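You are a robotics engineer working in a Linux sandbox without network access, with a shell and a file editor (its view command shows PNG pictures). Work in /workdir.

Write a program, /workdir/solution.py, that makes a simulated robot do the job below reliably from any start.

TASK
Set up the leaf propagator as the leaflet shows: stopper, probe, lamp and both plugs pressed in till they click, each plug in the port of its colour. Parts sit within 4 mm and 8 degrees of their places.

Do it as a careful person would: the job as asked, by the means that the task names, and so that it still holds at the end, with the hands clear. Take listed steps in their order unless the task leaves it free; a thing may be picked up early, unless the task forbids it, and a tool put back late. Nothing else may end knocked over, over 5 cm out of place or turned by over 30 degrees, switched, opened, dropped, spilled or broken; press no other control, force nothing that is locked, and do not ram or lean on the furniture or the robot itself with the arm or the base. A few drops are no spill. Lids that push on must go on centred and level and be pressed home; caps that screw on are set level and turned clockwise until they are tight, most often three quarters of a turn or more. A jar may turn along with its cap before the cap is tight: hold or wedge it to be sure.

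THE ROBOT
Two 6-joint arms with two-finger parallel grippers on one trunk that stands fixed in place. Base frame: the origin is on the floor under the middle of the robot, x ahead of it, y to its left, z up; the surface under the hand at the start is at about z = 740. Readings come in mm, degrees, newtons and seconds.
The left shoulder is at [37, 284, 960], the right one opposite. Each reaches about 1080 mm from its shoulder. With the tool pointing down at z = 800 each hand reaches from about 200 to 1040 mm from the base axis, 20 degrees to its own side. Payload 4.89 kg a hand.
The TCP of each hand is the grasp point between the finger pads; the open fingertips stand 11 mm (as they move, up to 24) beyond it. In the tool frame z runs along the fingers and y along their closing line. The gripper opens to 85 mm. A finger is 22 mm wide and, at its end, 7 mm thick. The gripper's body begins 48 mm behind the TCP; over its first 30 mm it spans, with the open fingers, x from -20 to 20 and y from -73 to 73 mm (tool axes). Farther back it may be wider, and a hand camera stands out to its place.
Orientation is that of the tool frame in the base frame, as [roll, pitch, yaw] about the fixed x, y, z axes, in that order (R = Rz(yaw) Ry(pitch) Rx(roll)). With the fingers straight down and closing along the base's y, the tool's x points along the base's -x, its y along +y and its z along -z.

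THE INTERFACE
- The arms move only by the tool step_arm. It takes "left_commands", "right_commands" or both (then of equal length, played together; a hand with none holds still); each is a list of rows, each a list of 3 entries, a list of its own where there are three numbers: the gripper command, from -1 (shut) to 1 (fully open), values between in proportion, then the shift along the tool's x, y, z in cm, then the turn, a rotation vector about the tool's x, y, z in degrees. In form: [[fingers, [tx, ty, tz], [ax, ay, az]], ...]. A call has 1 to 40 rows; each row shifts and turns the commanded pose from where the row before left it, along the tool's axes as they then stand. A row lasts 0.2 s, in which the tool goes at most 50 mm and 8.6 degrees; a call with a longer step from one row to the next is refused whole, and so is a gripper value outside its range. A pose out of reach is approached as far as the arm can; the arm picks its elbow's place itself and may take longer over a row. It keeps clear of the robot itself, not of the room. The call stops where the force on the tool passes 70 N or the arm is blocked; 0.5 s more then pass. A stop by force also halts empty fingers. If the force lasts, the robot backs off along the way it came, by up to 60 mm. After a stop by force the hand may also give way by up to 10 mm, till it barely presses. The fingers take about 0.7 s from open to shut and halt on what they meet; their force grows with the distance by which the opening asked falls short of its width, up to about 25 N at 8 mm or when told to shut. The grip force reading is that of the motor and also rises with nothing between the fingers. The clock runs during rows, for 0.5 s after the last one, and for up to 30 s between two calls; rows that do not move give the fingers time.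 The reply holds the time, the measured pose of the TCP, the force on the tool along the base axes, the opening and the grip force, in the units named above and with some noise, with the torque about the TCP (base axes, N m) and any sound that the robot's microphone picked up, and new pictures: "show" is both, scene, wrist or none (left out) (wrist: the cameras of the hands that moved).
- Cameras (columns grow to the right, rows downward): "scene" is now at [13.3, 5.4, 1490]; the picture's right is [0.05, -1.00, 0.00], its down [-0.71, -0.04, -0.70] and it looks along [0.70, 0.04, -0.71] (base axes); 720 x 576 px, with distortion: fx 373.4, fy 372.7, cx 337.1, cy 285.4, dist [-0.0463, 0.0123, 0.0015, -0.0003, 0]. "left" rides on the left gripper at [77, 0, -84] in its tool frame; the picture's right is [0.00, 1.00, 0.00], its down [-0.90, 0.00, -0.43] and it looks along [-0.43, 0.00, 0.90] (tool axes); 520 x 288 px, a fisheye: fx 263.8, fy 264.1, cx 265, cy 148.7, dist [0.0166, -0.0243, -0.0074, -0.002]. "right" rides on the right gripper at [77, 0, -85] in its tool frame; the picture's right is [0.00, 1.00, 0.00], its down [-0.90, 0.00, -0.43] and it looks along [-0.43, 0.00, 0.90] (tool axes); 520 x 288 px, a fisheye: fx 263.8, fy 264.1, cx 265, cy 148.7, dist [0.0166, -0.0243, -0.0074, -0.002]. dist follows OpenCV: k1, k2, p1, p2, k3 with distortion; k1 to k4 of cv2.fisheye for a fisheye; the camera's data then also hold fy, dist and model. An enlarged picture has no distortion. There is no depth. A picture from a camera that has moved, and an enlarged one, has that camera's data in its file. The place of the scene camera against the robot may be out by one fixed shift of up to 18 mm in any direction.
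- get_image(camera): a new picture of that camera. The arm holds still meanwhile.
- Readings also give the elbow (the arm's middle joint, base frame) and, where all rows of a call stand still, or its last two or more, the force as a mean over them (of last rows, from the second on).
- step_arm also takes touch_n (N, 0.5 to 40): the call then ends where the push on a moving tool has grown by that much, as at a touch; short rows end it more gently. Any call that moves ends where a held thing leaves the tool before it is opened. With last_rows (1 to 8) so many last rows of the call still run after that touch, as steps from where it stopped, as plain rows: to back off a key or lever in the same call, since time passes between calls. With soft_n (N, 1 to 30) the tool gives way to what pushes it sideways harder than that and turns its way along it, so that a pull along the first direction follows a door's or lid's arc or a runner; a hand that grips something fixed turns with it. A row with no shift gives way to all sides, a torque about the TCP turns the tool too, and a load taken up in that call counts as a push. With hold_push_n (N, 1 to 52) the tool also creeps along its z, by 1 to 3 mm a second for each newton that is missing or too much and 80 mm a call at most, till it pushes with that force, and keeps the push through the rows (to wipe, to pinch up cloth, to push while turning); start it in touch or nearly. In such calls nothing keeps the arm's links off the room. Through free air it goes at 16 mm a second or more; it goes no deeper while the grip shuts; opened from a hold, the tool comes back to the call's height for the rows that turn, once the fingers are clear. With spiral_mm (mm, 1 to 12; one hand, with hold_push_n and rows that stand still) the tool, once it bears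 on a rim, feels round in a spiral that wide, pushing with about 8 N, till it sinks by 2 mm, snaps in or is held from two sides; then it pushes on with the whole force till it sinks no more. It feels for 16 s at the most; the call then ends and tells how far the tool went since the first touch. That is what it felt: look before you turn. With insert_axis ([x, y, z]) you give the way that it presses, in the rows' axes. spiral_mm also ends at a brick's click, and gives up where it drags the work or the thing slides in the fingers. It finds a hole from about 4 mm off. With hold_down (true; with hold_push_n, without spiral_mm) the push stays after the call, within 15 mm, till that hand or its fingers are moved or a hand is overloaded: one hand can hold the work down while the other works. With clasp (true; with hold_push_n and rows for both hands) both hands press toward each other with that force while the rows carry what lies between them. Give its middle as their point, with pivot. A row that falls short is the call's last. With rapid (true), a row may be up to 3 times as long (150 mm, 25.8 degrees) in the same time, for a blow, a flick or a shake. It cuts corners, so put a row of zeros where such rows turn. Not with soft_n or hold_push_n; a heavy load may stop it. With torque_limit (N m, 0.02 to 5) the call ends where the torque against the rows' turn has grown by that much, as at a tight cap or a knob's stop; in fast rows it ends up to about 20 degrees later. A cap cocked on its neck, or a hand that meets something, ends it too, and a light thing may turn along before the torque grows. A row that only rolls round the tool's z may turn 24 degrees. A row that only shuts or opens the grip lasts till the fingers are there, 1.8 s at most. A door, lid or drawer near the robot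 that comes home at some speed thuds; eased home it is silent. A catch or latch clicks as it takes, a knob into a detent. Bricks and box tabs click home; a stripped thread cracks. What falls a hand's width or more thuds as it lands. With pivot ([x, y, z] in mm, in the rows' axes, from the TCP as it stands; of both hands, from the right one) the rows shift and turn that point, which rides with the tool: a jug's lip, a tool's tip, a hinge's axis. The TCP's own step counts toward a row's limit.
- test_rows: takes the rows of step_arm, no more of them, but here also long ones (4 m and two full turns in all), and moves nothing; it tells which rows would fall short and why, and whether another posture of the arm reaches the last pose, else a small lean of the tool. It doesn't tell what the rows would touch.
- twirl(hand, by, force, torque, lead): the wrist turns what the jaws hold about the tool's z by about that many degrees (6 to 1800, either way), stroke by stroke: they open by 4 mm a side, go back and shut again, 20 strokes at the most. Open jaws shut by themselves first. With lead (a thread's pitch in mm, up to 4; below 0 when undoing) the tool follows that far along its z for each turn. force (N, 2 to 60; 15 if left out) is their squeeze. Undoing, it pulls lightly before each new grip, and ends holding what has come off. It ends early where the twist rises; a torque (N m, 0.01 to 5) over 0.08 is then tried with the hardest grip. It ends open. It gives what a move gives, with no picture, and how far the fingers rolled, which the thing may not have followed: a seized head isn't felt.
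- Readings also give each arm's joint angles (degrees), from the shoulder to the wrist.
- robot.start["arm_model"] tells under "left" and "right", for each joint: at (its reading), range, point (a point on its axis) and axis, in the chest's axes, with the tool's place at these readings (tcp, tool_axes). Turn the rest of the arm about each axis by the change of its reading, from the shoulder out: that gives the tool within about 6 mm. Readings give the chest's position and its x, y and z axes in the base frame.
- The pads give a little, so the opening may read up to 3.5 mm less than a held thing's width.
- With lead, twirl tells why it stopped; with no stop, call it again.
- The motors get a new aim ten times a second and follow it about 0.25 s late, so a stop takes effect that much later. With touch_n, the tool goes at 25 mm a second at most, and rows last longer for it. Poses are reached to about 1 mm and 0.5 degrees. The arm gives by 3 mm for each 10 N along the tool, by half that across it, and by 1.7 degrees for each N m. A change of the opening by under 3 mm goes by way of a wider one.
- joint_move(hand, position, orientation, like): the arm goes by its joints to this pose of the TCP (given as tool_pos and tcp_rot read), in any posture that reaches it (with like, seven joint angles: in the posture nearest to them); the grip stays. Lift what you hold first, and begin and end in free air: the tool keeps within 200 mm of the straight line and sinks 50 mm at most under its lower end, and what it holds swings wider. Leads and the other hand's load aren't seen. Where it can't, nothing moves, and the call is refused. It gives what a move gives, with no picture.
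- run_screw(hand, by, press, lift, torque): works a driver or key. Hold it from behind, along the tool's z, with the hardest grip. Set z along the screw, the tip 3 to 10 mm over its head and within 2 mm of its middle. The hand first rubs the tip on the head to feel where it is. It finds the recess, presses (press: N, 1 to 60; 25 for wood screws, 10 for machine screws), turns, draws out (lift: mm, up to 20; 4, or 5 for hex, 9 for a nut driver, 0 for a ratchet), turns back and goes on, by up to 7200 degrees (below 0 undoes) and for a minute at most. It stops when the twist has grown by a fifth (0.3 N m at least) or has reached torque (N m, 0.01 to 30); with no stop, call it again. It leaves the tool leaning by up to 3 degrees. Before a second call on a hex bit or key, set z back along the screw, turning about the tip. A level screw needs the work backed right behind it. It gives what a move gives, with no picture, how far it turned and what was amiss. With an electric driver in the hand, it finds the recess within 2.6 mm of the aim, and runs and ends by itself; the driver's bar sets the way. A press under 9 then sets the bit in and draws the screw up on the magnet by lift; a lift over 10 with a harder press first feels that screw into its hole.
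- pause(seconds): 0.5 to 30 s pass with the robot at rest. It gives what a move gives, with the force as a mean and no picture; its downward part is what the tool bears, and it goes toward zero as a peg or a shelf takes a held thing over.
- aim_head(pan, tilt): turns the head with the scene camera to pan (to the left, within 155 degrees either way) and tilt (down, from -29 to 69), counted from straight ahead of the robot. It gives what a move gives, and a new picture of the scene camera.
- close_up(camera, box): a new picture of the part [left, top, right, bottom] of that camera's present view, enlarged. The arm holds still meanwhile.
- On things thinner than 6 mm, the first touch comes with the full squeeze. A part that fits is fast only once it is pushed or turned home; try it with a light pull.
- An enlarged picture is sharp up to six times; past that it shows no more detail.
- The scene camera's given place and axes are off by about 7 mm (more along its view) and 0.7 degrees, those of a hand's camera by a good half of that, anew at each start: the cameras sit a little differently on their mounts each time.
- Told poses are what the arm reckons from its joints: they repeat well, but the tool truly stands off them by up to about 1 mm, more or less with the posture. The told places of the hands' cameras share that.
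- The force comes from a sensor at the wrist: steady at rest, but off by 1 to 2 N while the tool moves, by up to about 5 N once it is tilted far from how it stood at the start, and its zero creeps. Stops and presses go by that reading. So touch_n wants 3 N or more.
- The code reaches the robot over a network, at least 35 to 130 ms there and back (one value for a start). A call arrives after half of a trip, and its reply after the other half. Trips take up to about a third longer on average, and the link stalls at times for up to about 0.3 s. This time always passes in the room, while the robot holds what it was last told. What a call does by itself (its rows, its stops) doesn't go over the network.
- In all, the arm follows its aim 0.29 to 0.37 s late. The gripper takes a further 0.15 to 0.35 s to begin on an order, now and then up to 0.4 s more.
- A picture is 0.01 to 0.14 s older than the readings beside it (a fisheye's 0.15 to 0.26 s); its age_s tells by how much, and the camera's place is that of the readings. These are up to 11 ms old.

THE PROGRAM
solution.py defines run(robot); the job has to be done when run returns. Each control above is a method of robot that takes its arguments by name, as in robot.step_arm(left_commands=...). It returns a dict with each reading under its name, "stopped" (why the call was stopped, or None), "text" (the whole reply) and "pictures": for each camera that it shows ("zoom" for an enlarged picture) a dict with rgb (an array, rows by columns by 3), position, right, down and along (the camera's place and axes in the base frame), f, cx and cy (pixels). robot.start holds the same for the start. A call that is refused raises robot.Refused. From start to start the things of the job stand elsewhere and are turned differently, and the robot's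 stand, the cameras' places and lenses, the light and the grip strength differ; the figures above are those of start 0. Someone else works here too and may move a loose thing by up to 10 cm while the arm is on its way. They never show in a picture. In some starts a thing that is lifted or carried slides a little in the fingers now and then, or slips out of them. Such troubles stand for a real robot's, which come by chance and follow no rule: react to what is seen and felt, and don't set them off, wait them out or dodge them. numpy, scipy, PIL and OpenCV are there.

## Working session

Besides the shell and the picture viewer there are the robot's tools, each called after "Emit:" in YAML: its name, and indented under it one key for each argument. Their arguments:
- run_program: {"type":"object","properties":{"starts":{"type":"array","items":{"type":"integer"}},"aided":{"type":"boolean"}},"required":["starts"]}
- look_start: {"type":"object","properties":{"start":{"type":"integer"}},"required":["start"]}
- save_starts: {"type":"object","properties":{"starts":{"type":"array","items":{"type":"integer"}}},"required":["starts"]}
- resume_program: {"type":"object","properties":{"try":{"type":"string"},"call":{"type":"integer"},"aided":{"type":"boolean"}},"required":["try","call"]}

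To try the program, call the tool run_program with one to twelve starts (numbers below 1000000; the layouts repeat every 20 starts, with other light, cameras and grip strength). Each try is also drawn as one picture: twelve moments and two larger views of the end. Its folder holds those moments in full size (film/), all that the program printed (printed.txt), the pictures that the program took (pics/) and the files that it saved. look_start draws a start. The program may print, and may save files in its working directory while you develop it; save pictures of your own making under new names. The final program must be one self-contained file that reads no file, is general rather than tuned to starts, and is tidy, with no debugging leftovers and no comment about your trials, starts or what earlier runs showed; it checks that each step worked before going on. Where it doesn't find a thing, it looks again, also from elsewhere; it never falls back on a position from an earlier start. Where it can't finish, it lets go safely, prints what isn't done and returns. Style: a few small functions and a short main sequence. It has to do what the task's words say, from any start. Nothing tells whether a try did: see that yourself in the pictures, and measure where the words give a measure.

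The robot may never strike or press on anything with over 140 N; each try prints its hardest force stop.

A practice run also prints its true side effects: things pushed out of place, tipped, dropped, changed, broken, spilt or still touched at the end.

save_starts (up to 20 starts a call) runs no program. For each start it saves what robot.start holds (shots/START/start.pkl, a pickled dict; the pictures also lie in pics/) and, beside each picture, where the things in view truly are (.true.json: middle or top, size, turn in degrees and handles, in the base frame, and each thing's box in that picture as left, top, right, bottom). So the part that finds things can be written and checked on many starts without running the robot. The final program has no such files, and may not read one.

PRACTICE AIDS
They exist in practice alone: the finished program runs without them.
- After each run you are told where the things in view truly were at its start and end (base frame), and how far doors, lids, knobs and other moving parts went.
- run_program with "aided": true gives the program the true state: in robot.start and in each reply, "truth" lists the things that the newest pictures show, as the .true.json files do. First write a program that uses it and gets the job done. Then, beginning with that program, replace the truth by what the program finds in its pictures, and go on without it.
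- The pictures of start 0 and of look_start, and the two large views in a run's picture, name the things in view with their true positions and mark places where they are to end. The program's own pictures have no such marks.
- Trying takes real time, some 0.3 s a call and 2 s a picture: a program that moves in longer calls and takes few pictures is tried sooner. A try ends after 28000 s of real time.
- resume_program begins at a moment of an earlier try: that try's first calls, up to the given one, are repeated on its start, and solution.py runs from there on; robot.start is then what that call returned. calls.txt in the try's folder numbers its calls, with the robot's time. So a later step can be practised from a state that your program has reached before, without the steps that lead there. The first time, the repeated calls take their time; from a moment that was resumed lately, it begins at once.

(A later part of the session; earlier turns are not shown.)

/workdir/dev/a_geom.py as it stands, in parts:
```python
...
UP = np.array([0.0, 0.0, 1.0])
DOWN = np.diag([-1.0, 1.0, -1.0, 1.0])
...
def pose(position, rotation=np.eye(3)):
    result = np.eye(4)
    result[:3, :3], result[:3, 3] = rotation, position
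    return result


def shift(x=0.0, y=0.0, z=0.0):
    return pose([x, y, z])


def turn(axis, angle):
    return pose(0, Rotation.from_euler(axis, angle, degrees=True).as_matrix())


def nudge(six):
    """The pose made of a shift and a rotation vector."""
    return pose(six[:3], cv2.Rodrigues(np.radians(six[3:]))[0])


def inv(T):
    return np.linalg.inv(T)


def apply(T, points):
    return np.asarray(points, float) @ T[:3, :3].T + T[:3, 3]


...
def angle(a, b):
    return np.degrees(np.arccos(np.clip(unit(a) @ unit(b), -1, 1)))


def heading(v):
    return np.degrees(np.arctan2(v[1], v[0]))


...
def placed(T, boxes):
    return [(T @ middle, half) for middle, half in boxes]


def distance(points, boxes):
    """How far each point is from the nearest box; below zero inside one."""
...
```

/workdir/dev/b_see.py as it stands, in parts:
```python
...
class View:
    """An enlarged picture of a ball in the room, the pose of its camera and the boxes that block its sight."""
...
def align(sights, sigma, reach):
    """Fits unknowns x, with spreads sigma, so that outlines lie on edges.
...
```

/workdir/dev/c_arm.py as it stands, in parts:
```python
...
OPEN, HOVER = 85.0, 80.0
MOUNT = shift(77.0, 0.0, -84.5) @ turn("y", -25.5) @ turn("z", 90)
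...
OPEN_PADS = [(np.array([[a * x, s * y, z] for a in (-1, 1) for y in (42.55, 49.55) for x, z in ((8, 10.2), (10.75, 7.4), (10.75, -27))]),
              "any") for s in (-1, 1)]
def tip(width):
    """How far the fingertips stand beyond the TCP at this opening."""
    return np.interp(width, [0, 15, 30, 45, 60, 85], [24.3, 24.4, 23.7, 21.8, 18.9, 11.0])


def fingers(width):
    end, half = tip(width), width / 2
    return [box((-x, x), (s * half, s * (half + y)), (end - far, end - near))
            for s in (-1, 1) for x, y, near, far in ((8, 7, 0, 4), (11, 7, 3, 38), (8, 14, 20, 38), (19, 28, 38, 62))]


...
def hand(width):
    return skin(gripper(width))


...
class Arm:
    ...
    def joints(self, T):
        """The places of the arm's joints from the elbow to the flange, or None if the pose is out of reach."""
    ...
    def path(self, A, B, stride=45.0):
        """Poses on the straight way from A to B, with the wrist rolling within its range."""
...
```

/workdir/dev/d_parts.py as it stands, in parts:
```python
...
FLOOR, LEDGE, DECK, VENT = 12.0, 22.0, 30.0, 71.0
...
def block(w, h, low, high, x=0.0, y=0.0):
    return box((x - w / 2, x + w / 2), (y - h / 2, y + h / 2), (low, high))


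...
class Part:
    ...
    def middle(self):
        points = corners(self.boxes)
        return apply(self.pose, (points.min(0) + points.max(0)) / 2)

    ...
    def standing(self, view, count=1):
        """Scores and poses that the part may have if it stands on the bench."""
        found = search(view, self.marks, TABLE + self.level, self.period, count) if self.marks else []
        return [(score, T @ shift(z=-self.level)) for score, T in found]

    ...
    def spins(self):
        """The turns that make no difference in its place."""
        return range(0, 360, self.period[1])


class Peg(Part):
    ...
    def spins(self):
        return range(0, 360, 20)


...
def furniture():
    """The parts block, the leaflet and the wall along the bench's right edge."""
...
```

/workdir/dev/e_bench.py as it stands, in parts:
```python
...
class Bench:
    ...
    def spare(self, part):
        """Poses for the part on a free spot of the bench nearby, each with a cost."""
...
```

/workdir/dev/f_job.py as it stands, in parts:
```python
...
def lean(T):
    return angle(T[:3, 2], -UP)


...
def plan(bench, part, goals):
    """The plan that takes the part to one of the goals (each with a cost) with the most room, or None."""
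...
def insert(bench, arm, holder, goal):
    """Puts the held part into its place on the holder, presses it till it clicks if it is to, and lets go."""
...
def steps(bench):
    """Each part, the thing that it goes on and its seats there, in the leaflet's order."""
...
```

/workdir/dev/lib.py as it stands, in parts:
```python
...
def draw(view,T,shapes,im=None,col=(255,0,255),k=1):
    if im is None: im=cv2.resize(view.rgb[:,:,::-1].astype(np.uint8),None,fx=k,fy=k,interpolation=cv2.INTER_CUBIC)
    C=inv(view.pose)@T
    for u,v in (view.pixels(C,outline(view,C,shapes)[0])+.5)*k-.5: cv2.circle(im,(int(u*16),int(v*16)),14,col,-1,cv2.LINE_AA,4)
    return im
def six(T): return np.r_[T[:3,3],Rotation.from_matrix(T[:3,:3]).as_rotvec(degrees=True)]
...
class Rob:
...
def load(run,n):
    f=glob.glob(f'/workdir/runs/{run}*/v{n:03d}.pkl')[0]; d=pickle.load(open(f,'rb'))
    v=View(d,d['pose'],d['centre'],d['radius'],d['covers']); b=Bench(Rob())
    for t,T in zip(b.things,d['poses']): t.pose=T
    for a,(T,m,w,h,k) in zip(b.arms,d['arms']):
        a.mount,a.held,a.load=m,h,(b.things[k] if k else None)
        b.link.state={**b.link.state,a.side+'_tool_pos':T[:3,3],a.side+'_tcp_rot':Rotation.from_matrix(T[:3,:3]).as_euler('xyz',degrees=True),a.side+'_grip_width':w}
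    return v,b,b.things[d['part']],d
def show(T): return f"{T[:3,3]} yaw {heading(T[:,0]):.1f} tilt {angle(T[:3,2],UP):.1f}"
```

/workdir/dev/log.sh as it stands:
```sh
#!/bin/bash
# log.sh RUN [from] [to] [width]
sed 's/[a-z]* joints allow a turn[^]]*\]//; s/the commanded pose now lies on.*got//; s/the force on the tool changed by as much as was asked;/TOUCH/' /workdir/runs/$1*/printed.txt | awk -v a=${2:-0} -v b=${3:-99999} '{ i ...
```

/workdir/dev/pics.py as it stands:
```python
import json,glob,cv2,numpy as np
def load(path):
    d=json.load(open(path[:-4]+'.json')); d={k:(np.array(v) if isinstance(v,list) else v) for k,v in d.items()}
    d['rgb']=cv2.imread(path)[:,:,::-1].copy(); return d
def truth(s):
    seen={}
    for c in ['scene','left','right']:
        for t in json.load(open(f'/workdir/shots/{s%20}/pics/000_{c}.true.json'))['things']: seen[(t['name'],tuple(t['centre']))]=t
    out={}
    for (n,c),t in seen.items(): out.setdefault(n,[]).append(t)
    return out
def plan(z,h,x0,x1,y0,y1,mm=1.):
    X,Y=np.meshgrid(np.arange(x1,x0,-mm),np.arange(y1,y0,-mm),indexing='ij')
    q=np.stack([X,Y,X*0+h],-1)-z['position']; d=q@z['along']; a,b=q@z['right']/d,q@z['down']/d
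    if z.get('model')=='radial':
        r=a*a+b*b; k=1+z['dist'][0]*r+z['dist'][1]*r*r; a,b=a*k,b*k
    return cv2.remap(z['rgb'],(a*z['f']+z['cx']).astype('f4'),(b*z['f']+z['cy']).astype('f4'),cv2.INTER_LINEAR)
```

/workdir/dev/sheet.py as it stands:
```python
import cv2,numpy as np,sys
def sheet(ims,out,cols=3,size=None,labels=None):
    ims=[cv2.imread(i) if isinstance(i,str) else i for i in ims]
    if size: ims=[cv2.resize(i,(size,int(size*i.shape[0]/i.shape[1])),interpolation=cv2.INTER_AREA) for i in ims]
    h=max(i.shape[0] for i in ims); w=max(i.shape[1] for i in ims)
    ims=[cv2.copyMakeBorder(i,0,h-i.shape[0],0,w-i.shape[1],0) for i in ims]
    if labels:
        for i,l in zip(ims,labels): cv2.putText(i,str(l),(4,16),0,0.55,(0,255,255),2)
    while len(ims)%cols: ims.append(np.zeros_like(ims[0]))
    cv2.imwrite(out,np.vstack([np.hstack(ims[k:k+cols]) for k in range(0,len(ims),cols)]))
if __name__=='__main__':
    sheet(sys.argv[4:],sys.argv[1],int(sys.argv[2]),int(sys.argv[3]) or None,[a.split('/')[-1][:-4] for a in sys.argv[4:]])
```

View /tmp/a.png

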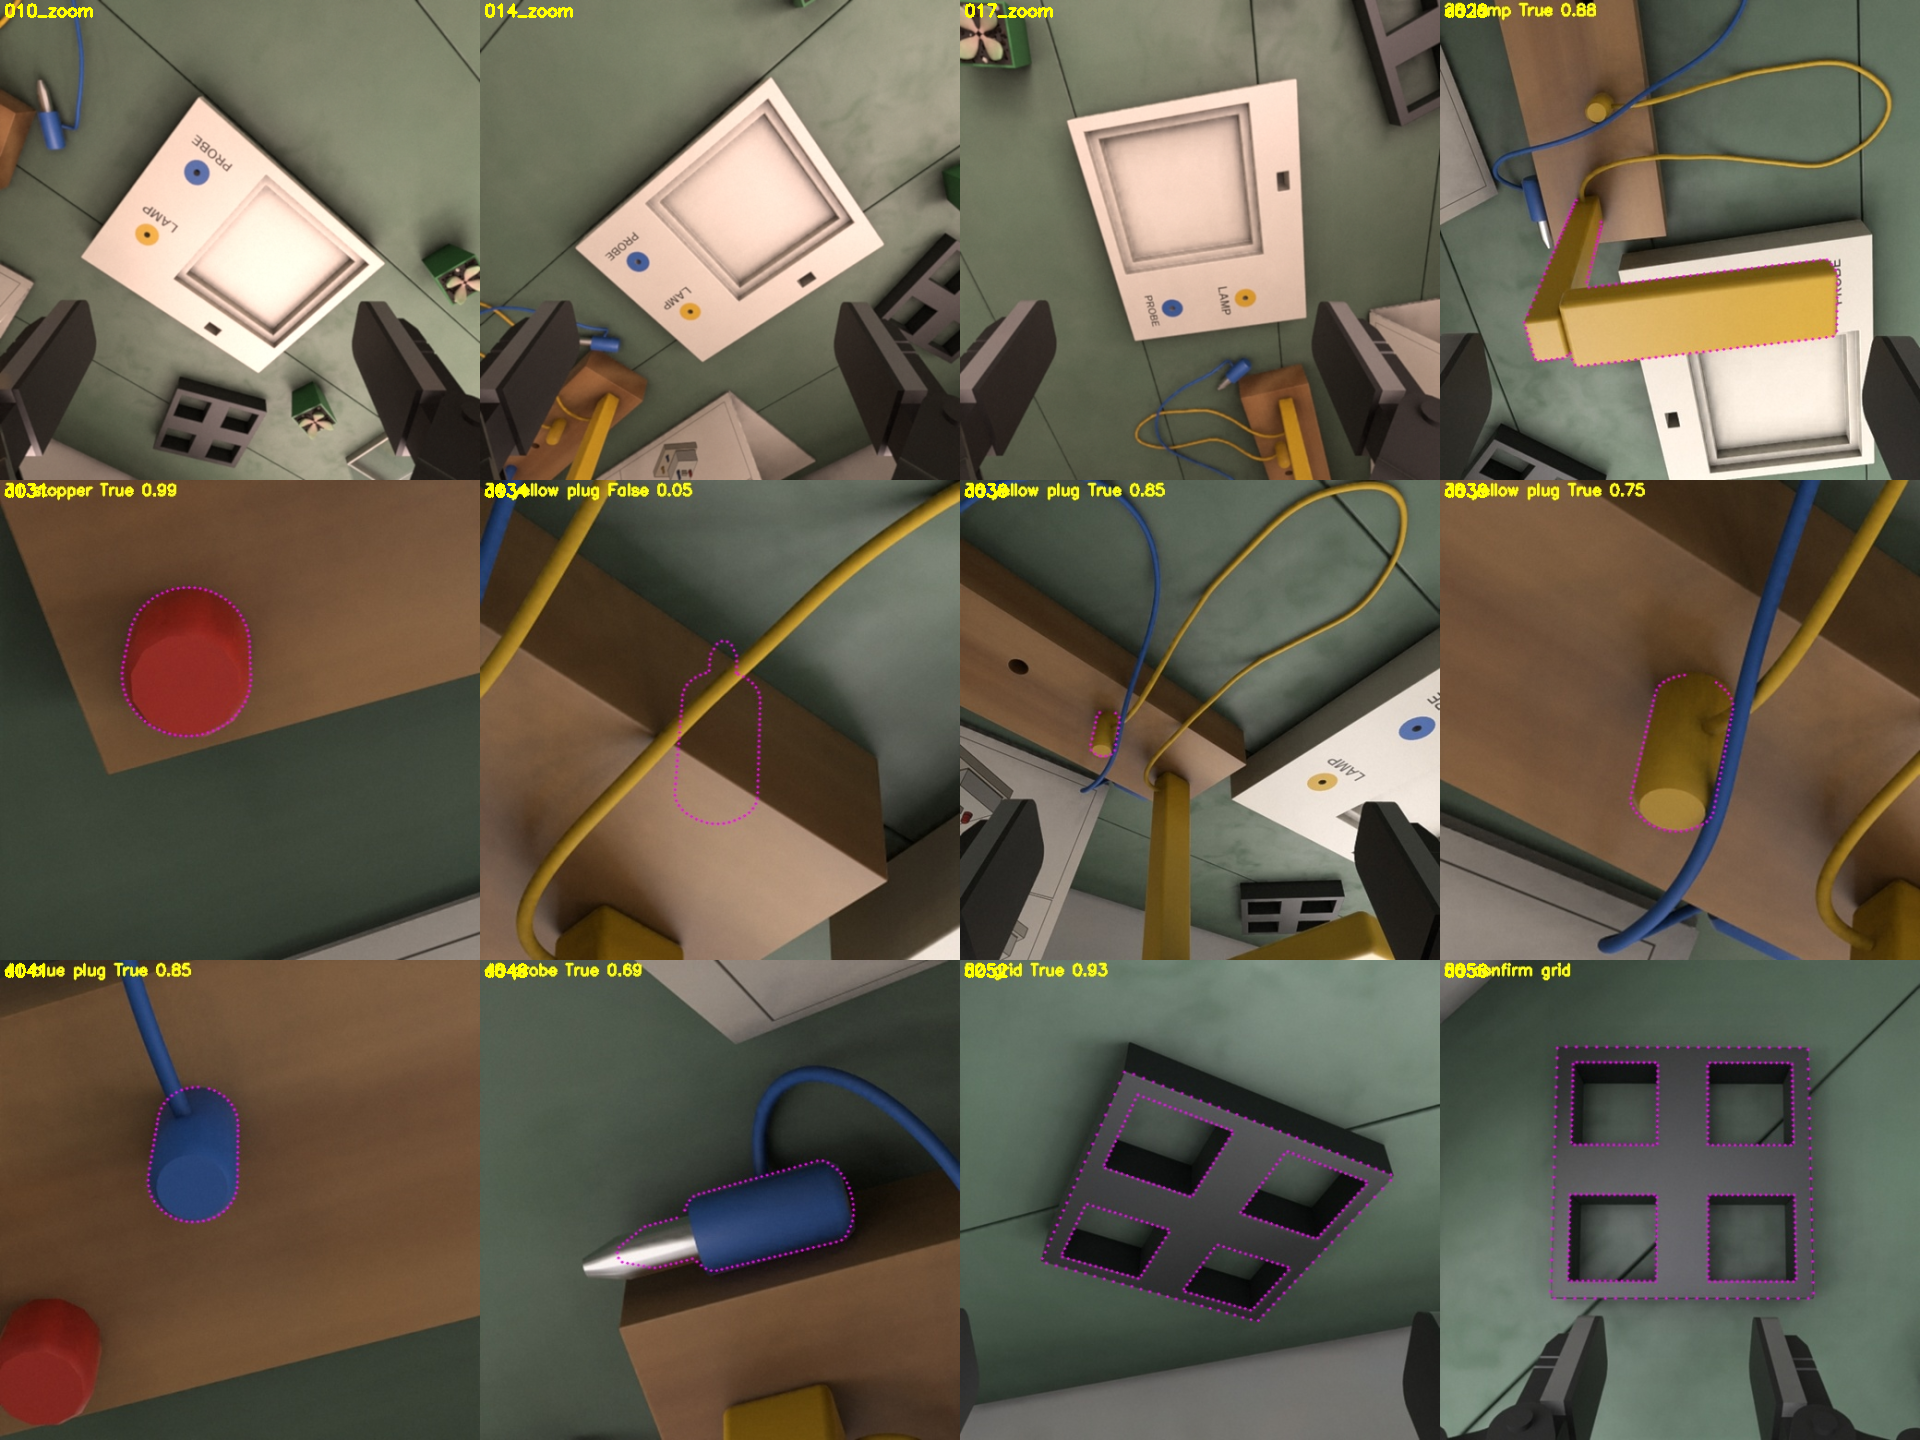

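```bash
cd /workdir/dev; export OMP_NUM_THREADS=1; cat > /tmp/c.py <<'E'
import sys; sys.path.insert(0,'/workdir/dev')
from lib import *
b=Bench(Rob(8)); arm=b.arms[0]; sights=[]
for n in (10,14,17):
    d=pics.load(f'../runs/019_start8/pics/{n:03d}_zoom.png'); C=pose(d['position'],np.array([d[k] for k in('right','down','along')]).T)
    T=C@inv(MOUNT); v=View(d,C,[649,-65,770],200,placed(T,fingers(85.3))); sights.append((v,T))
print([(round(b.base.standing(v)[0][0],2),show(b.base.standing(v)[0][1])) for v,_ in sights])
base=max((b.base.standing(view)[0] for view,_ in sights),key=first)[1]
fo=copy(v); fo.covers=[]
for reach, extra in ((12, []), (2.5, [(fo, OPEN_PADS, lambda x: inv(arm.mount @ nudge(x[:6])))])):
    x, shares = align([(view, b.base.shapes, lambda x, T=T: inv(T @ arm.mount @ nudge(x[:6])) @ base @ nudge(x[6:])) for view, T in sights] + extra, [5, 5, 5, 0.6, 0.6, 0.6, 10, 10, 0.5, 0.02, 0.02, 3], reach)
    arm.mount, base = arm.mount @ nudge(x[:6]), base @ nudge(x[6:]); print(shares,six(inv(MOUNT)@arm.mount),show(base))
fo.pose=T@arm.mount
cv2.imwrite('/tmp/b.png',draw(fo,T,OPEN_PADS,k=2)[500:])
E
python /tmp/c.py;  ./log.sh 019_start3 40 60 200 | grep -v TOUCH; ./log.sh 019_start3 195 372 190 | grep -E 'see|plan|Try|aim|===|snap'
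```

```text
[(np.float64(0.92), '[652.11 -74.32 740.  ] yaw -90.0 tilt 0.0'), (np.float64(0.96), '[642.79 -68.11 740.  ] yaw -90.0 tilt 0.0'), (np.float64(0.96), '[642.79 -58.79 740.  ] yaw -90.0 tilt 0.0')]
[np.float64(0.13168724279835392), np.float64(0.5080645161290323), np.float64(0.9556451612903226)] [-2.63  1.99  4.71  0.12  0.28  0.22] [643.   -61.07 740.04] yaw -90.7 tilt 0.0
[np.float64(0.13991769547325103), np.float64(0.49193548387096775), np.float64(0.9556451612903226), np.float64(0.13986013986013987)] [-1.41  1.02  4.71 -0.04  0.06  0.25] [642.96 -60.99 740.04] yaw -90.7 tilt 0.0
[40 157s] see probe True 0.89 [ 775.6 -116.1  748. ] yaw -82.3 tilt 91.0 true [776.0, -121.0, 748.0] yaw 7.0 tilt 90 err [ 0.3 -0.1 -0.1]
[40 157s] === install grid
[43 162s] see grid True 0.97 [866.2 -30.7 740. ] yaw 31.7 tilt 0.2 true [866.0, -31.0, 750.0] yaw 122.0 tilt 0 err [ 0.3  0.3 -0. ]
[43 163s] plan grid right roll -103>-63 lean 15>15 open 43 [634.8 -29.7 752. ] yaw -0.0 tilt 0.0
[47 173s] confirm grid 0.85 moved [-0.2  0.1  0.3] tilt 0 true [866.0, -31.0, 750.0] yaw 122.0 tilt 0 err [0.1 0.4 0.3]
[49 176s] right 5 {'touch_n': 6} [879.4 -52.5 770.3] F [ 0.1  0.  -0.2] w 42.8 | 
[51 179s] confirm grid 0.91 moved [0.1 0.1 0.1] tilt 0 true [866.0, -31.0, 750.0] yaw 122.0 tilt 0 err [0.1 0.5 0.4]
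[56 195s] aim grid 0.94 held moved [ 0.2 -0.1 -0.1] [ 0.  -0.1  0. ] holder 0.98 moved [0.3 0.3 0.1] true [635.0, -29.0, 809.0] yaw 90.0 tilt 1 err [ 0.2 -0.   0.7]
[195 623s] === install probe
[198 632s] see probe True 0.87 [ 775.4 -116.4  748. ] yaw -82.5 tilt 91.1 true [776.0, -121.0, 748.0] yaw 7.0 tilt 90 err [ 0.1 -0.3 -0.1]
[198 632s] plan probe None
[198 633s] plan probe left roll 56>122 lean 19>34 open 36 [830.5 137.7 747.6] yaw 60.0 tilt 76.5
[217 719s] see probe True 0.70 [836.4 137.6 748. ] yaw 56.8 tilt 78.3 true [833.0, 133.0, 748.0] yaw 173.0 tilt 86 err [0.7 0.5 1. ]
[217 719s] plan probe left roll 104>99 lean 28>50 open 36 [635.9 -69.4 832.7] yaw 70.1 tilt 0.5
[230 768s] aim probe 0.71 held moved [0.2 0.1 0. ] [-0.   0.1  0. ] holder 0.62 moved [-0.1 -0.4 -0.1] true [636.0, -70.0, 890.0] yaw -121.0 tilt 1 err [0.1 1.1 0. ]
[235 800s] === install lamp
[239 811s] see lamp True 0.98 [ 770.2 -259.7  772. ] yaw -89.9 tilt 2.1 true [709.0, -260.0, 835.0] yaw -90.0 tilt 2 err [-0.   0.4 -0.3]
[239 812s] plan lamp right roll 2>20 lean 2>0 open 42 [725.7 -29.5 770.1] yaw -89.9 tilt 0.0
[252 853s] aim lamp 0.74 held moved [ 0.2  0.1 -0.1] [0.  0.1 0.1] holder 0.96 moved [-1.   0.1  0. ] true [666.0, -30.0, 885.0] yaw -90.0 tilt 0 err [0.4 0.3 0.5]
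[254 877s] right 15 {'touch_n': 4} [728.4 -29.6 915.8] F [-0.1 -1.8 -1.3] w 22.0 | heard: snap stopped in row 15 (right hand): TOUCH 
[256 882s] === install blue plug
[259 889s] see blue plug True 0.86 [ 820.8 -138.9  747. ] yaw 80.6 tilt 90.2 true [822.0, -132.0, 747.0] yaw 171.0 tilt 90 err [-0.2 -0.5  0. ]
[259 890s] plan blue plug left roll -99>-107 lean 40>50 open 34 [ 604.5 -142.8  770.1] yaw -130.0 tilt 0.0
Trying again: the fingers did not close on the blue plug
[276 959s] see blue plug True 0.89 [ 829.4 -141.1  747. ] yaw -68.0 tilt 88.1 true [827.0, -135.0, 747.0] yaw -160.0 tilt 90 err [ 0.  -0.   0.2]
[276 959s] plan blue plug None
[276 960s] plan blue plug right roll 80>10 lean 2>18 open 34 [ 830.6 -124.7  746.3] yaw 0.0 tilt 72.1
[294 1038s] see blue plug True 0.88 [ 824.4 -140.3  747. ] yaw -58.2 tilt 89.6 true [822.0, -135.0, 747.0] yaw -155.0 tilt 90 err [-0.3  0.6  0.1]
[294 1039s] plan blue plug None
[294 1040s] plan blue plug right roll 77>10 lean 0>18 open 34 [ 830.6 -124.7  746.3] yaw 0.0 tilt 72.1
[312 1125s] see blue plug True 0.87 [ 825.2 -136.6  747. ] yaw -62.9 tilt 89.9 true [822.0, -131.0, 747.0] yaw -153.0 tilt 90 err [0.3 0.2 0. ]
[312 1125s] plan blue plug None
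[312 1126s] plan blue plug right roll 75>10 lean 0>18 open 34 [ 830.6 -124.7  746.3] yaw 0.0 tilt 72.1
[330 1211s] see blue plug True 0.88 [ 826.8 -136.   747. ] yaw -55.6 tilt 89.5 true [824.0, -130.0, 747.0] yaw -152.0 tilt 90 err [-0.2 -0.2  0.1]
[330 1211s] plan blue plug None
[330 1212s] plan blue plug right roll 74>10 lean 0>18 open 34 [ 830.6 -124.7  746.3] yaw 0.0 tilt 72.1
[348 1286s] see blue plug True 0.86 [ 821.6 -137.7  747. ] yaw -61.9 tilt 89.9 true [819.0, -132.0, 747.0] yaw -152.0 tilt 90 err [-0.4  0.1  0. ]
[348 1287s] plan blue plug None
[348 1287s] plan blue plug right roll -106>-170 lean 0>18 open 34 [ 830.6 -124.7  746.3] yaw 0.0 tilt 72.1
[366 1358s] see blue plug True 0.87 [ 825.9 -137.1  747. ] yaw -61.0 tilt 89.9 true [823.0, -132.0, 747.0] yaw -151.0 tilt 90 err [-0.2  0.6  0. ]
[366 1358s] plan blue plug None
[366 1359s] plan blue plug right roll 73>10 lean 0>18 open 34 [ 830.6 -124.7  746.3] yaw 0.0 tilt 72.1
```

View /tmp/b.png

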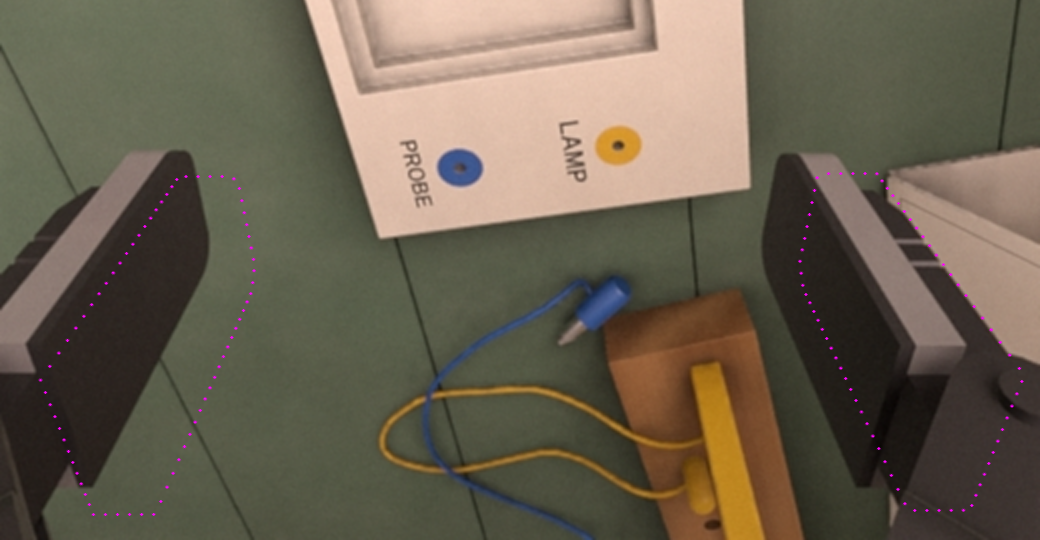

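```bash
cd /workdir/dev; export OMP_NUM_THREADS=1; grep -E '^\[(26[0-9]|27[0-3]) ' ../runs/019_start3/printed.txt | cut -c1-170; R=../runs/019; python sheet.py /tmp/a.png 4 400 ${R}_start3/d{259,264,268,276}.jpg $(ls ${R}_start3/film/*.png | tail -1) ${R}_start18/d234.jpg ${R}_start1/d220.jpg $(ls ${R}_start1/film/*.png | tail -1); ls ${R}_start3/d2[56]* ${R}_start3/film
```

```text
[260 893s] left 1  [ 560.7  359.6 1190. ] F [ 0.1  0.2 -0.2] w 34.4 | 
[261 896s] right 12  [ 560.8 -360.5 1189.4] F [-0.5 -0.3  0. ] w 30.8 | 
[262 901s] left 22  [835.2 -53.6 826.2] F [ 0.5 -0.3 -0.6] w 34.4 | 
[264 903s] confirm blue plug 0.68 moved [ 0.1 -0.  -0.1] tilt 91 true [822.0, -132.0, 747.0] yaw 171.0 tilt 90 err [-0.1 -0.5 -0.1]
[265 905s] left 2  [830.9 -78.8 795.1] F [ 1.1 -0.5 -1. ] w 34.4 | 
[266 912s] left 6 {'touch_n': 6} [ 827.  -103.6  767. ] F [0.  0.9 3.7] w 34.4 | 
[268 918s] confirm blue plug 0.26 moved [-0.1  0.   0. ] tilt 91 true [819.0, -135.0, 752.0] yaw -172.0 tilt 109 err [ 2.9  2.5 -5.1]
[269 925s] left 4 {'touch_n': 6} [ 827.4 -104.2  766.3] F [0.9 4.  7.2] w 34.8 | 
[270 930s] left 1  [ 827.8 -104.4  766.8] F [2.9 1.  7.8] w 0.0 | 
[271 940s] left 1  [ 827.6 -104.2  768.1] F [ 0.9 -0.9  2.2] w 10.1 | 
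[272 947s] left 7  [832.9 -66.6 807.2] F [ 0.5 -0.8 -1. ] w 10.1 | 
[273 953s] left 22  [ 562.2  359.2 1192.6] F [ 1.1 -0.7 -0.7] w 10.1 | 
../runs/019_start3/d252.jpg
../runs/019_start3/d259.jpg
../runs/019_start3/d264.jpg
../runs/019_start3/d268.jpg

../runs/019_start3/film:
00_0s.png
01_45s.png
02_89s.png
03_115s.png
04_147s.png
05_186s.png
06_263s.png
07_332s.png
08_412s.png
09_517s.png
10_708s.png
11_796s.png
```

View /tmp/a.png

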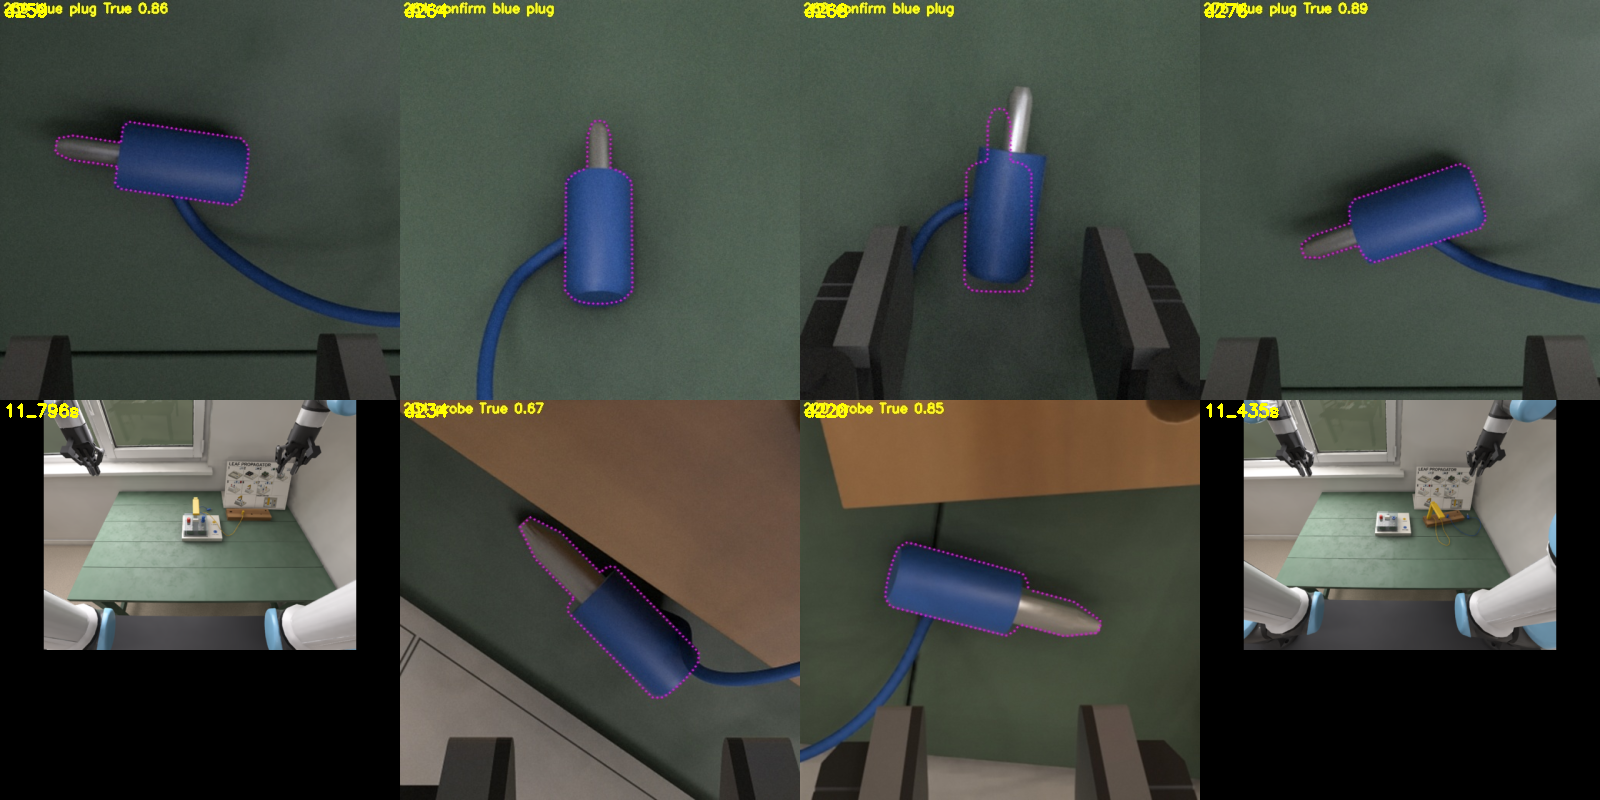

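```bash
cd /workdir/dev; export OMP_NUM_THREADS=1; cat t4.py; ls /tmp/lay*.pkl | wc -l; grep -o "blue probe middle[^;]*" ../runs/010_start32/*.txt | head -3; ls ../runs/010_start32 | head; ls ../shots
```

```text
from lib import *
import time
def zooms(s):
    if s<10:
        return [pics.load(f) for f in sorted(glob.glob(f'../runs/006_start{s}/pics/*zoom.png'))[:3]]
    l=pickle.load(open(f'../runs/010_start{32 if s==12 else s}/log.pkl','rb')); return [l[k] for k in('left','mid','right')]
NAMES={'grid':'cell grid','cell':'leaf cutting cell','dome':'clear dome','lamp':'grow lamp','stopper':'vent stopper','probe':'blue probe','base':'propagator base'}
def surveyed(s):
    b=Bench(Rob(s)); ds=zooms(s); tr=pics.truth(s)
    vs=[View(d,pose(d['position'],np.array([d[k] for k in('right','down','along')]).T),*ball) for d,ball in zip(ds,OVERVIEW)]
    b.overview=lambda:vs
    for a in b.arms: a.reach=lambda T:None
    t=time.time(); b.survey(); t=time.time()-t
    c=tr['propagator base'][0]['centre'] if 'propagator base' in tr else [749,-15]
    out=f'{s} {t:.0f}s'
    b.correct_head(shift(c[0],c[1],740)@turn('z',-90),vs)
    for p in b.things[1:]:
        if p.pose is None: out+=f' {p.name}:NONE'; continue
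        ts=tr.get(NAMES.get(p.name,p.name))
        if ts:
            e=min(np.linalg.norm(p.middle-t['centre']) for t in ts); out+=f' {p.name} {e:.0f}'
            if p.clicks: out+=f'/{angle(p.pose[:3,2],UP):.0f}'
    print(out,flush=True); pickle.dump([t.pose for t in b.things],open(f'/tmp/lay{s}.pkl','wb'))
    im=None
    for p in [b.lamp,*b.pegs,b.furniture[0]]:
        if p.pose is not None: im=draw(vs[2],p.pose,p.shapes,im)
    for p in b.furniture[1:2]: im=draw(vs[2],p.pose,[(corners(p.boxes),'any')],im,(0,255,255))
    cv2.imwrite(f'/tmp/lay{s}.png',im)
if __name__=='__main__':
  for s in map(int,sys.argv[1:]): surveyed(s)
20
calls.txt
film
film.png
log.pkl
pics
printed.txt
solution.py
0
1
10
11
12
13
14
15
16
17
18
19
2
20
21
23
28
3
32
35
36
4
5
6
7
8
9
```

Emit:
save_starts:
  starts: [32,52,38,21,23,35]

```text
shots/32: start.pkl, pics/000_scene.true.json, pics/000_right.true.json, pics/000_left.true.json
shots/52: start.pkl, pics/000_scene.true.json, pics/000_right.true.json, pics/000_left.true.json
shots/38: start.pkl, pics/000_scene.true.json, pics/000_right.true.json, pics/000_left.true.json
shots/21: start.pkl, pics/000_scene.true.json, pics/000_right.true.json, pics/000_left.true.json
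shots/23: start.pkl, pics/000_scene.true.json, pics/000_right.true.json, pics/000_left.true.json
shots/35: start.pkl, pics/000_scene.true.json, pics/000_right.true.json, pics/000_left.true.json
```

```bash
cd /workdir/dev; export OMP_NUM_THREADS=1; python - <<'E'
import json
for s in (12,32,52,18,38,1,21,3,23,15,35):
    seen={}
    for c in ['scene','left','right']:
        for t in json.load(open(f'/workdir/shots/{s}/pics/000_{c}.true.json'))['things']: seen[t['name']]=t
    print(s,[(seen[n]['centre'],seen[n].get('yaw'),seen[n].get('tilt')) for n in ('blue probe','blue plug') if n in seen])
print(seen['blue probe'])
E
```

```text
12 [([887.0, -277.0, 758.0], -3.0, 90), ([818.0, -467.0, 779.0], -93.0, 0)]
32 [([887.0, -276.0, 758.0], -3.0, 90), ([818.0, -466.0, 779.0], -93.0, 0)]
52 [([818.0, -467.0, 779.0], -93.0, 0)]
18 [([770.0, -315.0, 749.0], -178.0, 75), ([706.0, -432.0, 779.0], -87.0, 0)]
38 [([770.0, -315.0, 749.0], -178.0, 75), ([706.0, -432.0, 779.0], -87.0, 0)]
1 [([732.0, -554.0, 748.0], -102.0, 90), ([707.0, -445.0, 779.0], -76.0, 0)]
21 [([732.0, -554.0, 748.0], -102.0, 90), ([707.0, -445.0, 779.0], -76.0, 0)]
3 [([776.0, -121.0, 748.0], 7.0, 90), ([832.0, -122.0, 747.0], 8.0, 90)]
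23 [([776.0, -121.0, 748.0], 7.0, 90), ([832.0, -122.0, 747.0], 8.0, 90)]
15 [([710.0, -280.0, 775.0], -20.0, 3), ([641.0, -407.0, 779.0], -95.0, 0)]
35 [([709.0, -280.0, 775.0], -20.0, 3), ([641.0, -408.0, 779.0], -95.0, 0)]
{'name': 'blue probe', 'centre': [709.0, -280.0, 775.0], 'size': [16.0, 16.0, 54.0], 'yaw': -20.0, 'tilt': 3, 'foot_top_z': [747.0, 802.0], 'box': [256, 174, 265, 192]}
```

```bash
cd /workdir/dev; export OMP_NUM_THREADS=1; cat > t10.py <<'E'
from lib import *
def lying(t,p):
    tilt=t['tilt']; T=turn('z',t['yaw']+90)@turn('y',-tilt) if tilt>30 else turn('z',t['yaw']-90)
    return pose(t['centre'])@T@shift(z=-(p.length-p.depth)/2)
def layout(s):
    b=Bench(Rob(s)); tr=pics.truth(s)
    for t,T in zip(b.things,pickle.load(open(f'/tmp/lay{s}.pkl','rb'))): t.pose=T
    for part,holder,seats in steps(b)[:7]: part.pose=holder.pose@seats[b.cells.index(part) if part in b.cells else 0]
    for p,n in ((b.probe,'blue probe'),(b.blue_plug,'blue plug'),(b.yellow_plug,'yellow plug')): p.pose=lying(tr[n][0],p) if n in tr else None
    for a in b.arms: b.link.state={**b.link.state,a.side+'_tool_pos':a.rest[:3,3],a.side+'_tcp_rot':[180,0,180]}
    return b
def say(part,r):
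    if not r: return 'None'
    g=part.pose@inv(r.held); e=r.goal@inv(r.held)
    return f'{r.arm.side} lean {lean(g):.0f}>{lean(e):.0f} w {r.width}/{r.opening} side {np.degrees(np.arcsin(g[2,1])):.0f}'
if __name__=='__main__':
  for s in map(int,sys.argv[1:]):
    b=layout(s); p=b.probe; goals=[(0,b.dome.pose@shift(40,0,VENT)@turn('z',k)) for k in p.spins()]
    r=plan(b,p,goals); w=b.furniture[2].pose
    print(s,p.middle.round(),f'pin {heading(-p.pose[:,2]):.0f} tilt {angle(p.pose[:3,2],UP):.0f} wall {apply(inv(w),p.middle)[1]:.0f}','DIRECT' if r else 'relay',say(p,r or plan(b,p,b.spare(p))),flush=True)
E
python t10.py $(seq 0 19)
```

```text
0 [ 739. -461.  749.] pin 71 tilt 76 wall -174 relay right lean 14>14 w 16/36 side 0
1 [ 732. -554.  748.] pin -12 tilt 90 wall -81 relay None
2 [ 671. -108.  749.] pin 164 tilt 76 wall -478 DIRECT right lean 26>50 w 16/36 side 0
3 [ 776. -121.  748.] pin 97 tilt 90 wall -563 relay left lean 20>34 w 16/36 side 0
4 [ 556. -115.  748.] pin -47 tilt 78 wall -468 relay None
5 [840. -79. 749.] pin -43 tilt 76 wall -557 DIRECT right lean 26>50 w 16/36 side 0
6 [ 789. -539.  748.] pin -141 tilt 78 wall -146 relay None
7 [780. -27. 748.] pin -67 tilt 78 wall -558 DIRECT right lean 28>50 w 16/36 side 0
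8 [ 654. -267.  748.] pin -138 tilt 90 wall -420 DIRECT right lean 40>50 w 16/36 side 0
9 [ 504. -128.  749.] pin 33 tilt 75 wall -505 DIRECT right lean 25>50 w 16/36 side 0
10 [ 680. -491.  748.] pin -114 tilt 81 wall -92 DIRECT right lean 31>50 w 16/36 side 0
11 [ 665. -304.  748.] pin -147 tilt 90 wall -281 relay right lean 20>34 w 16/36 side 0
12 [ 887. -277.  758.] pin 87 tilt 90 wall -457 relay None
13 [ 629. -372.  748.] pin -7 tilt 78 wall -212 DIRECT left lean 28>50 w 16/36 side 0
14 [ 772. -449.  748.] pin -59 tilt 78 wall -134 DIRECT right lean 13>65 w 16/36 side 0
15 [ 710. -280.  775.] pin -180 tilt 0 wall -304 DIRECT right lean 20>20 w 16/36 side 0
16 [ 866. -175.  748.] pin 140 tilt 78 wall -456 DIRECT right lean 13>65 w 16/36 side 0
17 [ 641. -238.  749.] pin -84 tilt 75 wall -346 relay right lean 15>14 w 16/36 side 0
18 [ 770. -315.  749.] pin -88 tilt 75 wall -320 relay None
19 [ 760. -492.  748.] pin -6 tilt 90 wall -144 DIRECT right lean 25>65 w 16/36 side 0
```

```bash
cd /workdir/dev; export OMP_NUM_THREADS=1; cat > /tmp/e.py <<'E'
import sys; sys.path.insert(0,'/workdir/dev')
from t10 import *
def room(b,arm,T,width,part):
    poses=[T,T@shift(z=-30),T@shift(z=-HOVER),shift(z=part.depth+30)@T]; J=[arm.joints(P) for P in poses]
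    if any(j is None for j in J): return -99,'reach'
    spine=np.vstack([np.linspace(p[:-1],p[1:],5).reshape(-1,3) for p in J]); m=np.tile([72,68,68,55],20)
    cl=np.vstack([apply(P,hand(width)) for P in poses]); best=(99,'')
    for t in b.standing(part):
        B=placed(t.pose,t.boxes)
        best=min(best,((distance(spine,B)-m).min(),'arm-'+t.name),(distance(cl,B).min(),'hand-'+t.name))
    return best
for s in map(int,sys.argv[1:]):
    b=layout(s); p=b.probe; print('==',s,show(b.base.pose),show(b.block.pose)); res=[]
    for arm,at,roll,skew,spin,ln in product(b.arms,(25,8,-7),(0,-12,12,-24,24),(0,-30,30,90),(0,180),(0,-20,20,-40,40)):
        if skew and roll: continue
        w=16 if at>0 else 9
        if skew==90:
            if at!=8: continue
            w=54
        elif skew: w=round(w/np.cos(np.radians(skew))+22*np.tan(np.radians(abs(skew))))
        T=p.pose@turn('z',roll)@shift(-3,0,at)@turn('y',90)@turn('z',spin+skew)@shift(z=5.5*np.sin(np.radians(abs(ln))))@DOWN@turn('y',ln)@shift(z=-tip(w))
        r=room(b,arm,T,w+7,p); res.append((round(r[0],1),r[1],arm.side,at,roll,skew,spin,ln))
    res.sort(reverse=True)
    for key in (lambda r:r[4]==0 and r[5]==0,lambda r:abs(r[4])==12,lambda r:abs(r[4])==24,lambda r:abs(r[5])==30,lambda r:r[5]==90):
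        print('  ',[(float(r[0]),*r[1:]) for r in res if key(r)][:2])
E
python /tmp/e.py 1 4 6 12 18
```

```text
== 1 [649. -15. 740.] yaw -90.0 tilt 0.0 [ 700.64 -371.68  740.  ] yaw -74.5 tilt 0.0
   [(-21.5, 'arm-wall', 'right', 25, 0, 0, 180, 40), (-21.5, 'arm-wall', 'right', 25, 0, 0, 0, -40)]
   [(1.0, 'hand-parts block', 'right', 25, 12, 0, 180, 40), (1.0, 'hand-parts block', 'right', 25, 12, 0, 0, -40)]
   [(1.5, 'hand-parts block', 'right', -7, 24, 0, 0, 0), (-2.7, 'hand-parts block', 'right', -7, 24, 0, 0, -20)]
   [(-4.0, 'hand-parts block', 'right', -7, 0, -30, 180, 40), (-4.0, 'hand-parts block', 'right', -7, 0, -30, 0, -40)]
   [(6.4, 'hand-parts block', 'right', 8, 0, 90, 180, -20), (6.4, 'hand-parts block', 'right', 8, 0, 90, 0, 20)]
== 4 [598.  35. 740.] yaw -90.0 tilt 0.0 [ 711.11 -249.35  740.  ] yaw -84.5 tilt 0.0
   [(2.6, 'hand-base', 'right', 8, 0, 0, 0, -40), (2.6, 'hand-base', 'left', 8, 0, 0, 0, -40)]
   [(7.6, 'hand-lamp', 'right', -7, -12, 0, 180, 40), (7.6, 'hand-lamp', 'left', -7, -12, 0, 180, 40)]
   [(14.3, 'hand-base', 'right', -7, -24, 0, 180, 40), (14.3, 'hand-base', 'right', -7, -24, 0, 0, -40)]
   [(16.4, 'hand-parts block', 'right', -7, 0, -30, 180, -40), (9.9, 'hand-lamp', 'right', 8, 0, -30, 180, -40)]
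   [(5.5, 'hand-base', 'right', 8, 0, 90, 0, -40), (5.5, 'hand-base', 'left', 8, 0, 90, 0, -40)]
== 6 [649. -65. 740.] yaw -90.0 tilt 0.0 [ 741.42 -375.52  740.  ] yaw -84.6 tilt 0.0
   [(4.5, 'arm-wall', 'right', -7, 0, 0, 180, 20), (0.8, 'hand-parts block', 'right', 8, 0, 0, 180, 20)]
   [(0.8, 'hand-parts block', 'right', 8, -12, 0, 180, 0), (0.8, 'hand-parts block', 'right', 8, -12, 0, 0, 0)]
   [(-5.4, 'hand-parts block', 'right', 25, -24, 0, 180, 40), (-5.6, 'hand-parts block', 'right', -7, -24, 0, 180, 0)]
   [(2.4, 'hand-parts block', 'right', -7, 0, 30, 180, 20), (2.4, 'hand-parts block', 'right', -7, 0, 30, 0, -20)]
   [(5.9, 'hand-parts block', 'right', 8, 0, 90, 180, 20), (5.9, 'hand-parts block', 'right', 8, 0, 90, 0, -20)]
== 12 [ 749. -115.  740.] yaw -90.0 tilt 0.0 [ 834.72 -393.19  740.  ] yaw -92.8 tilt 0.0
   [(-8.5, 'hand-parts block', 'right', -7, 0, 0, 180, 40), (-8.5, 'hand-parts block', 'right', -7, 0, 0, 180, 20)]
   [(-9.0, 'hand-parts block', 'right', -7, -12, 0, 180, 20), (-9.0, 'hand-parts block', 'right', -7, -12, 0, 0, -20)]
   [(-13.1, 'hand-parts block', 'right', 25, 24, 0, 180, 20), (-13.1, 'hand-parts block', 'right', 25, 24, 0, 0, -20)]
   [(-9.0, 'hand-parts block', 'right', -7, 0, -30, 180, 40), (-9.0, 'hand-parts block', 'right', -7, 0, -30, 0, -40)]
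   [(-18.1, 'arm-lamp', 'right', 8, 0, 90, 180, 0), (-55.2, 'arm-lamp', 'right', 8, 0, 90, 180, -40)]
== 18 [649. -15. 740.] yaw -90.0 tilt 0.0 [ 711.75 -358.62  740.  ] yaw -84.4 tilt 0.0
   [(0.6, 'hand-parts block', 'right', 25, 0, 0, 180, 20), (0.6, 'hand-parts block', 'right', 25, 0, 0, 0, -20)]
   [(-2.4, 'hand-leaflet', 'right', 25, 12, 0, 180, 20), (-2.4, 'hand-leaflet', 'right', 25, 12, 0, 0, -20)]
   [(-7.4, 'hand-parts block', 'right', 25, -24, 0, 180, 0), (-7.4, 'hand-parts block', 'right', 25, -24, 0, 0, 0)]
   [(-3.7, 'hand-leaflet', 'right', 25, 0, -30, 180, 20), (-3.7, 'hand-leaflet', 'right', 25, 0, -30, 0, -20)]
   [(5.2, 'arm-leaflet', 'right', 8, 0, 90, 0, 20), (-0.7, 'hand-parts block', 'right', 8, 0, 90, 0, 0)]
```

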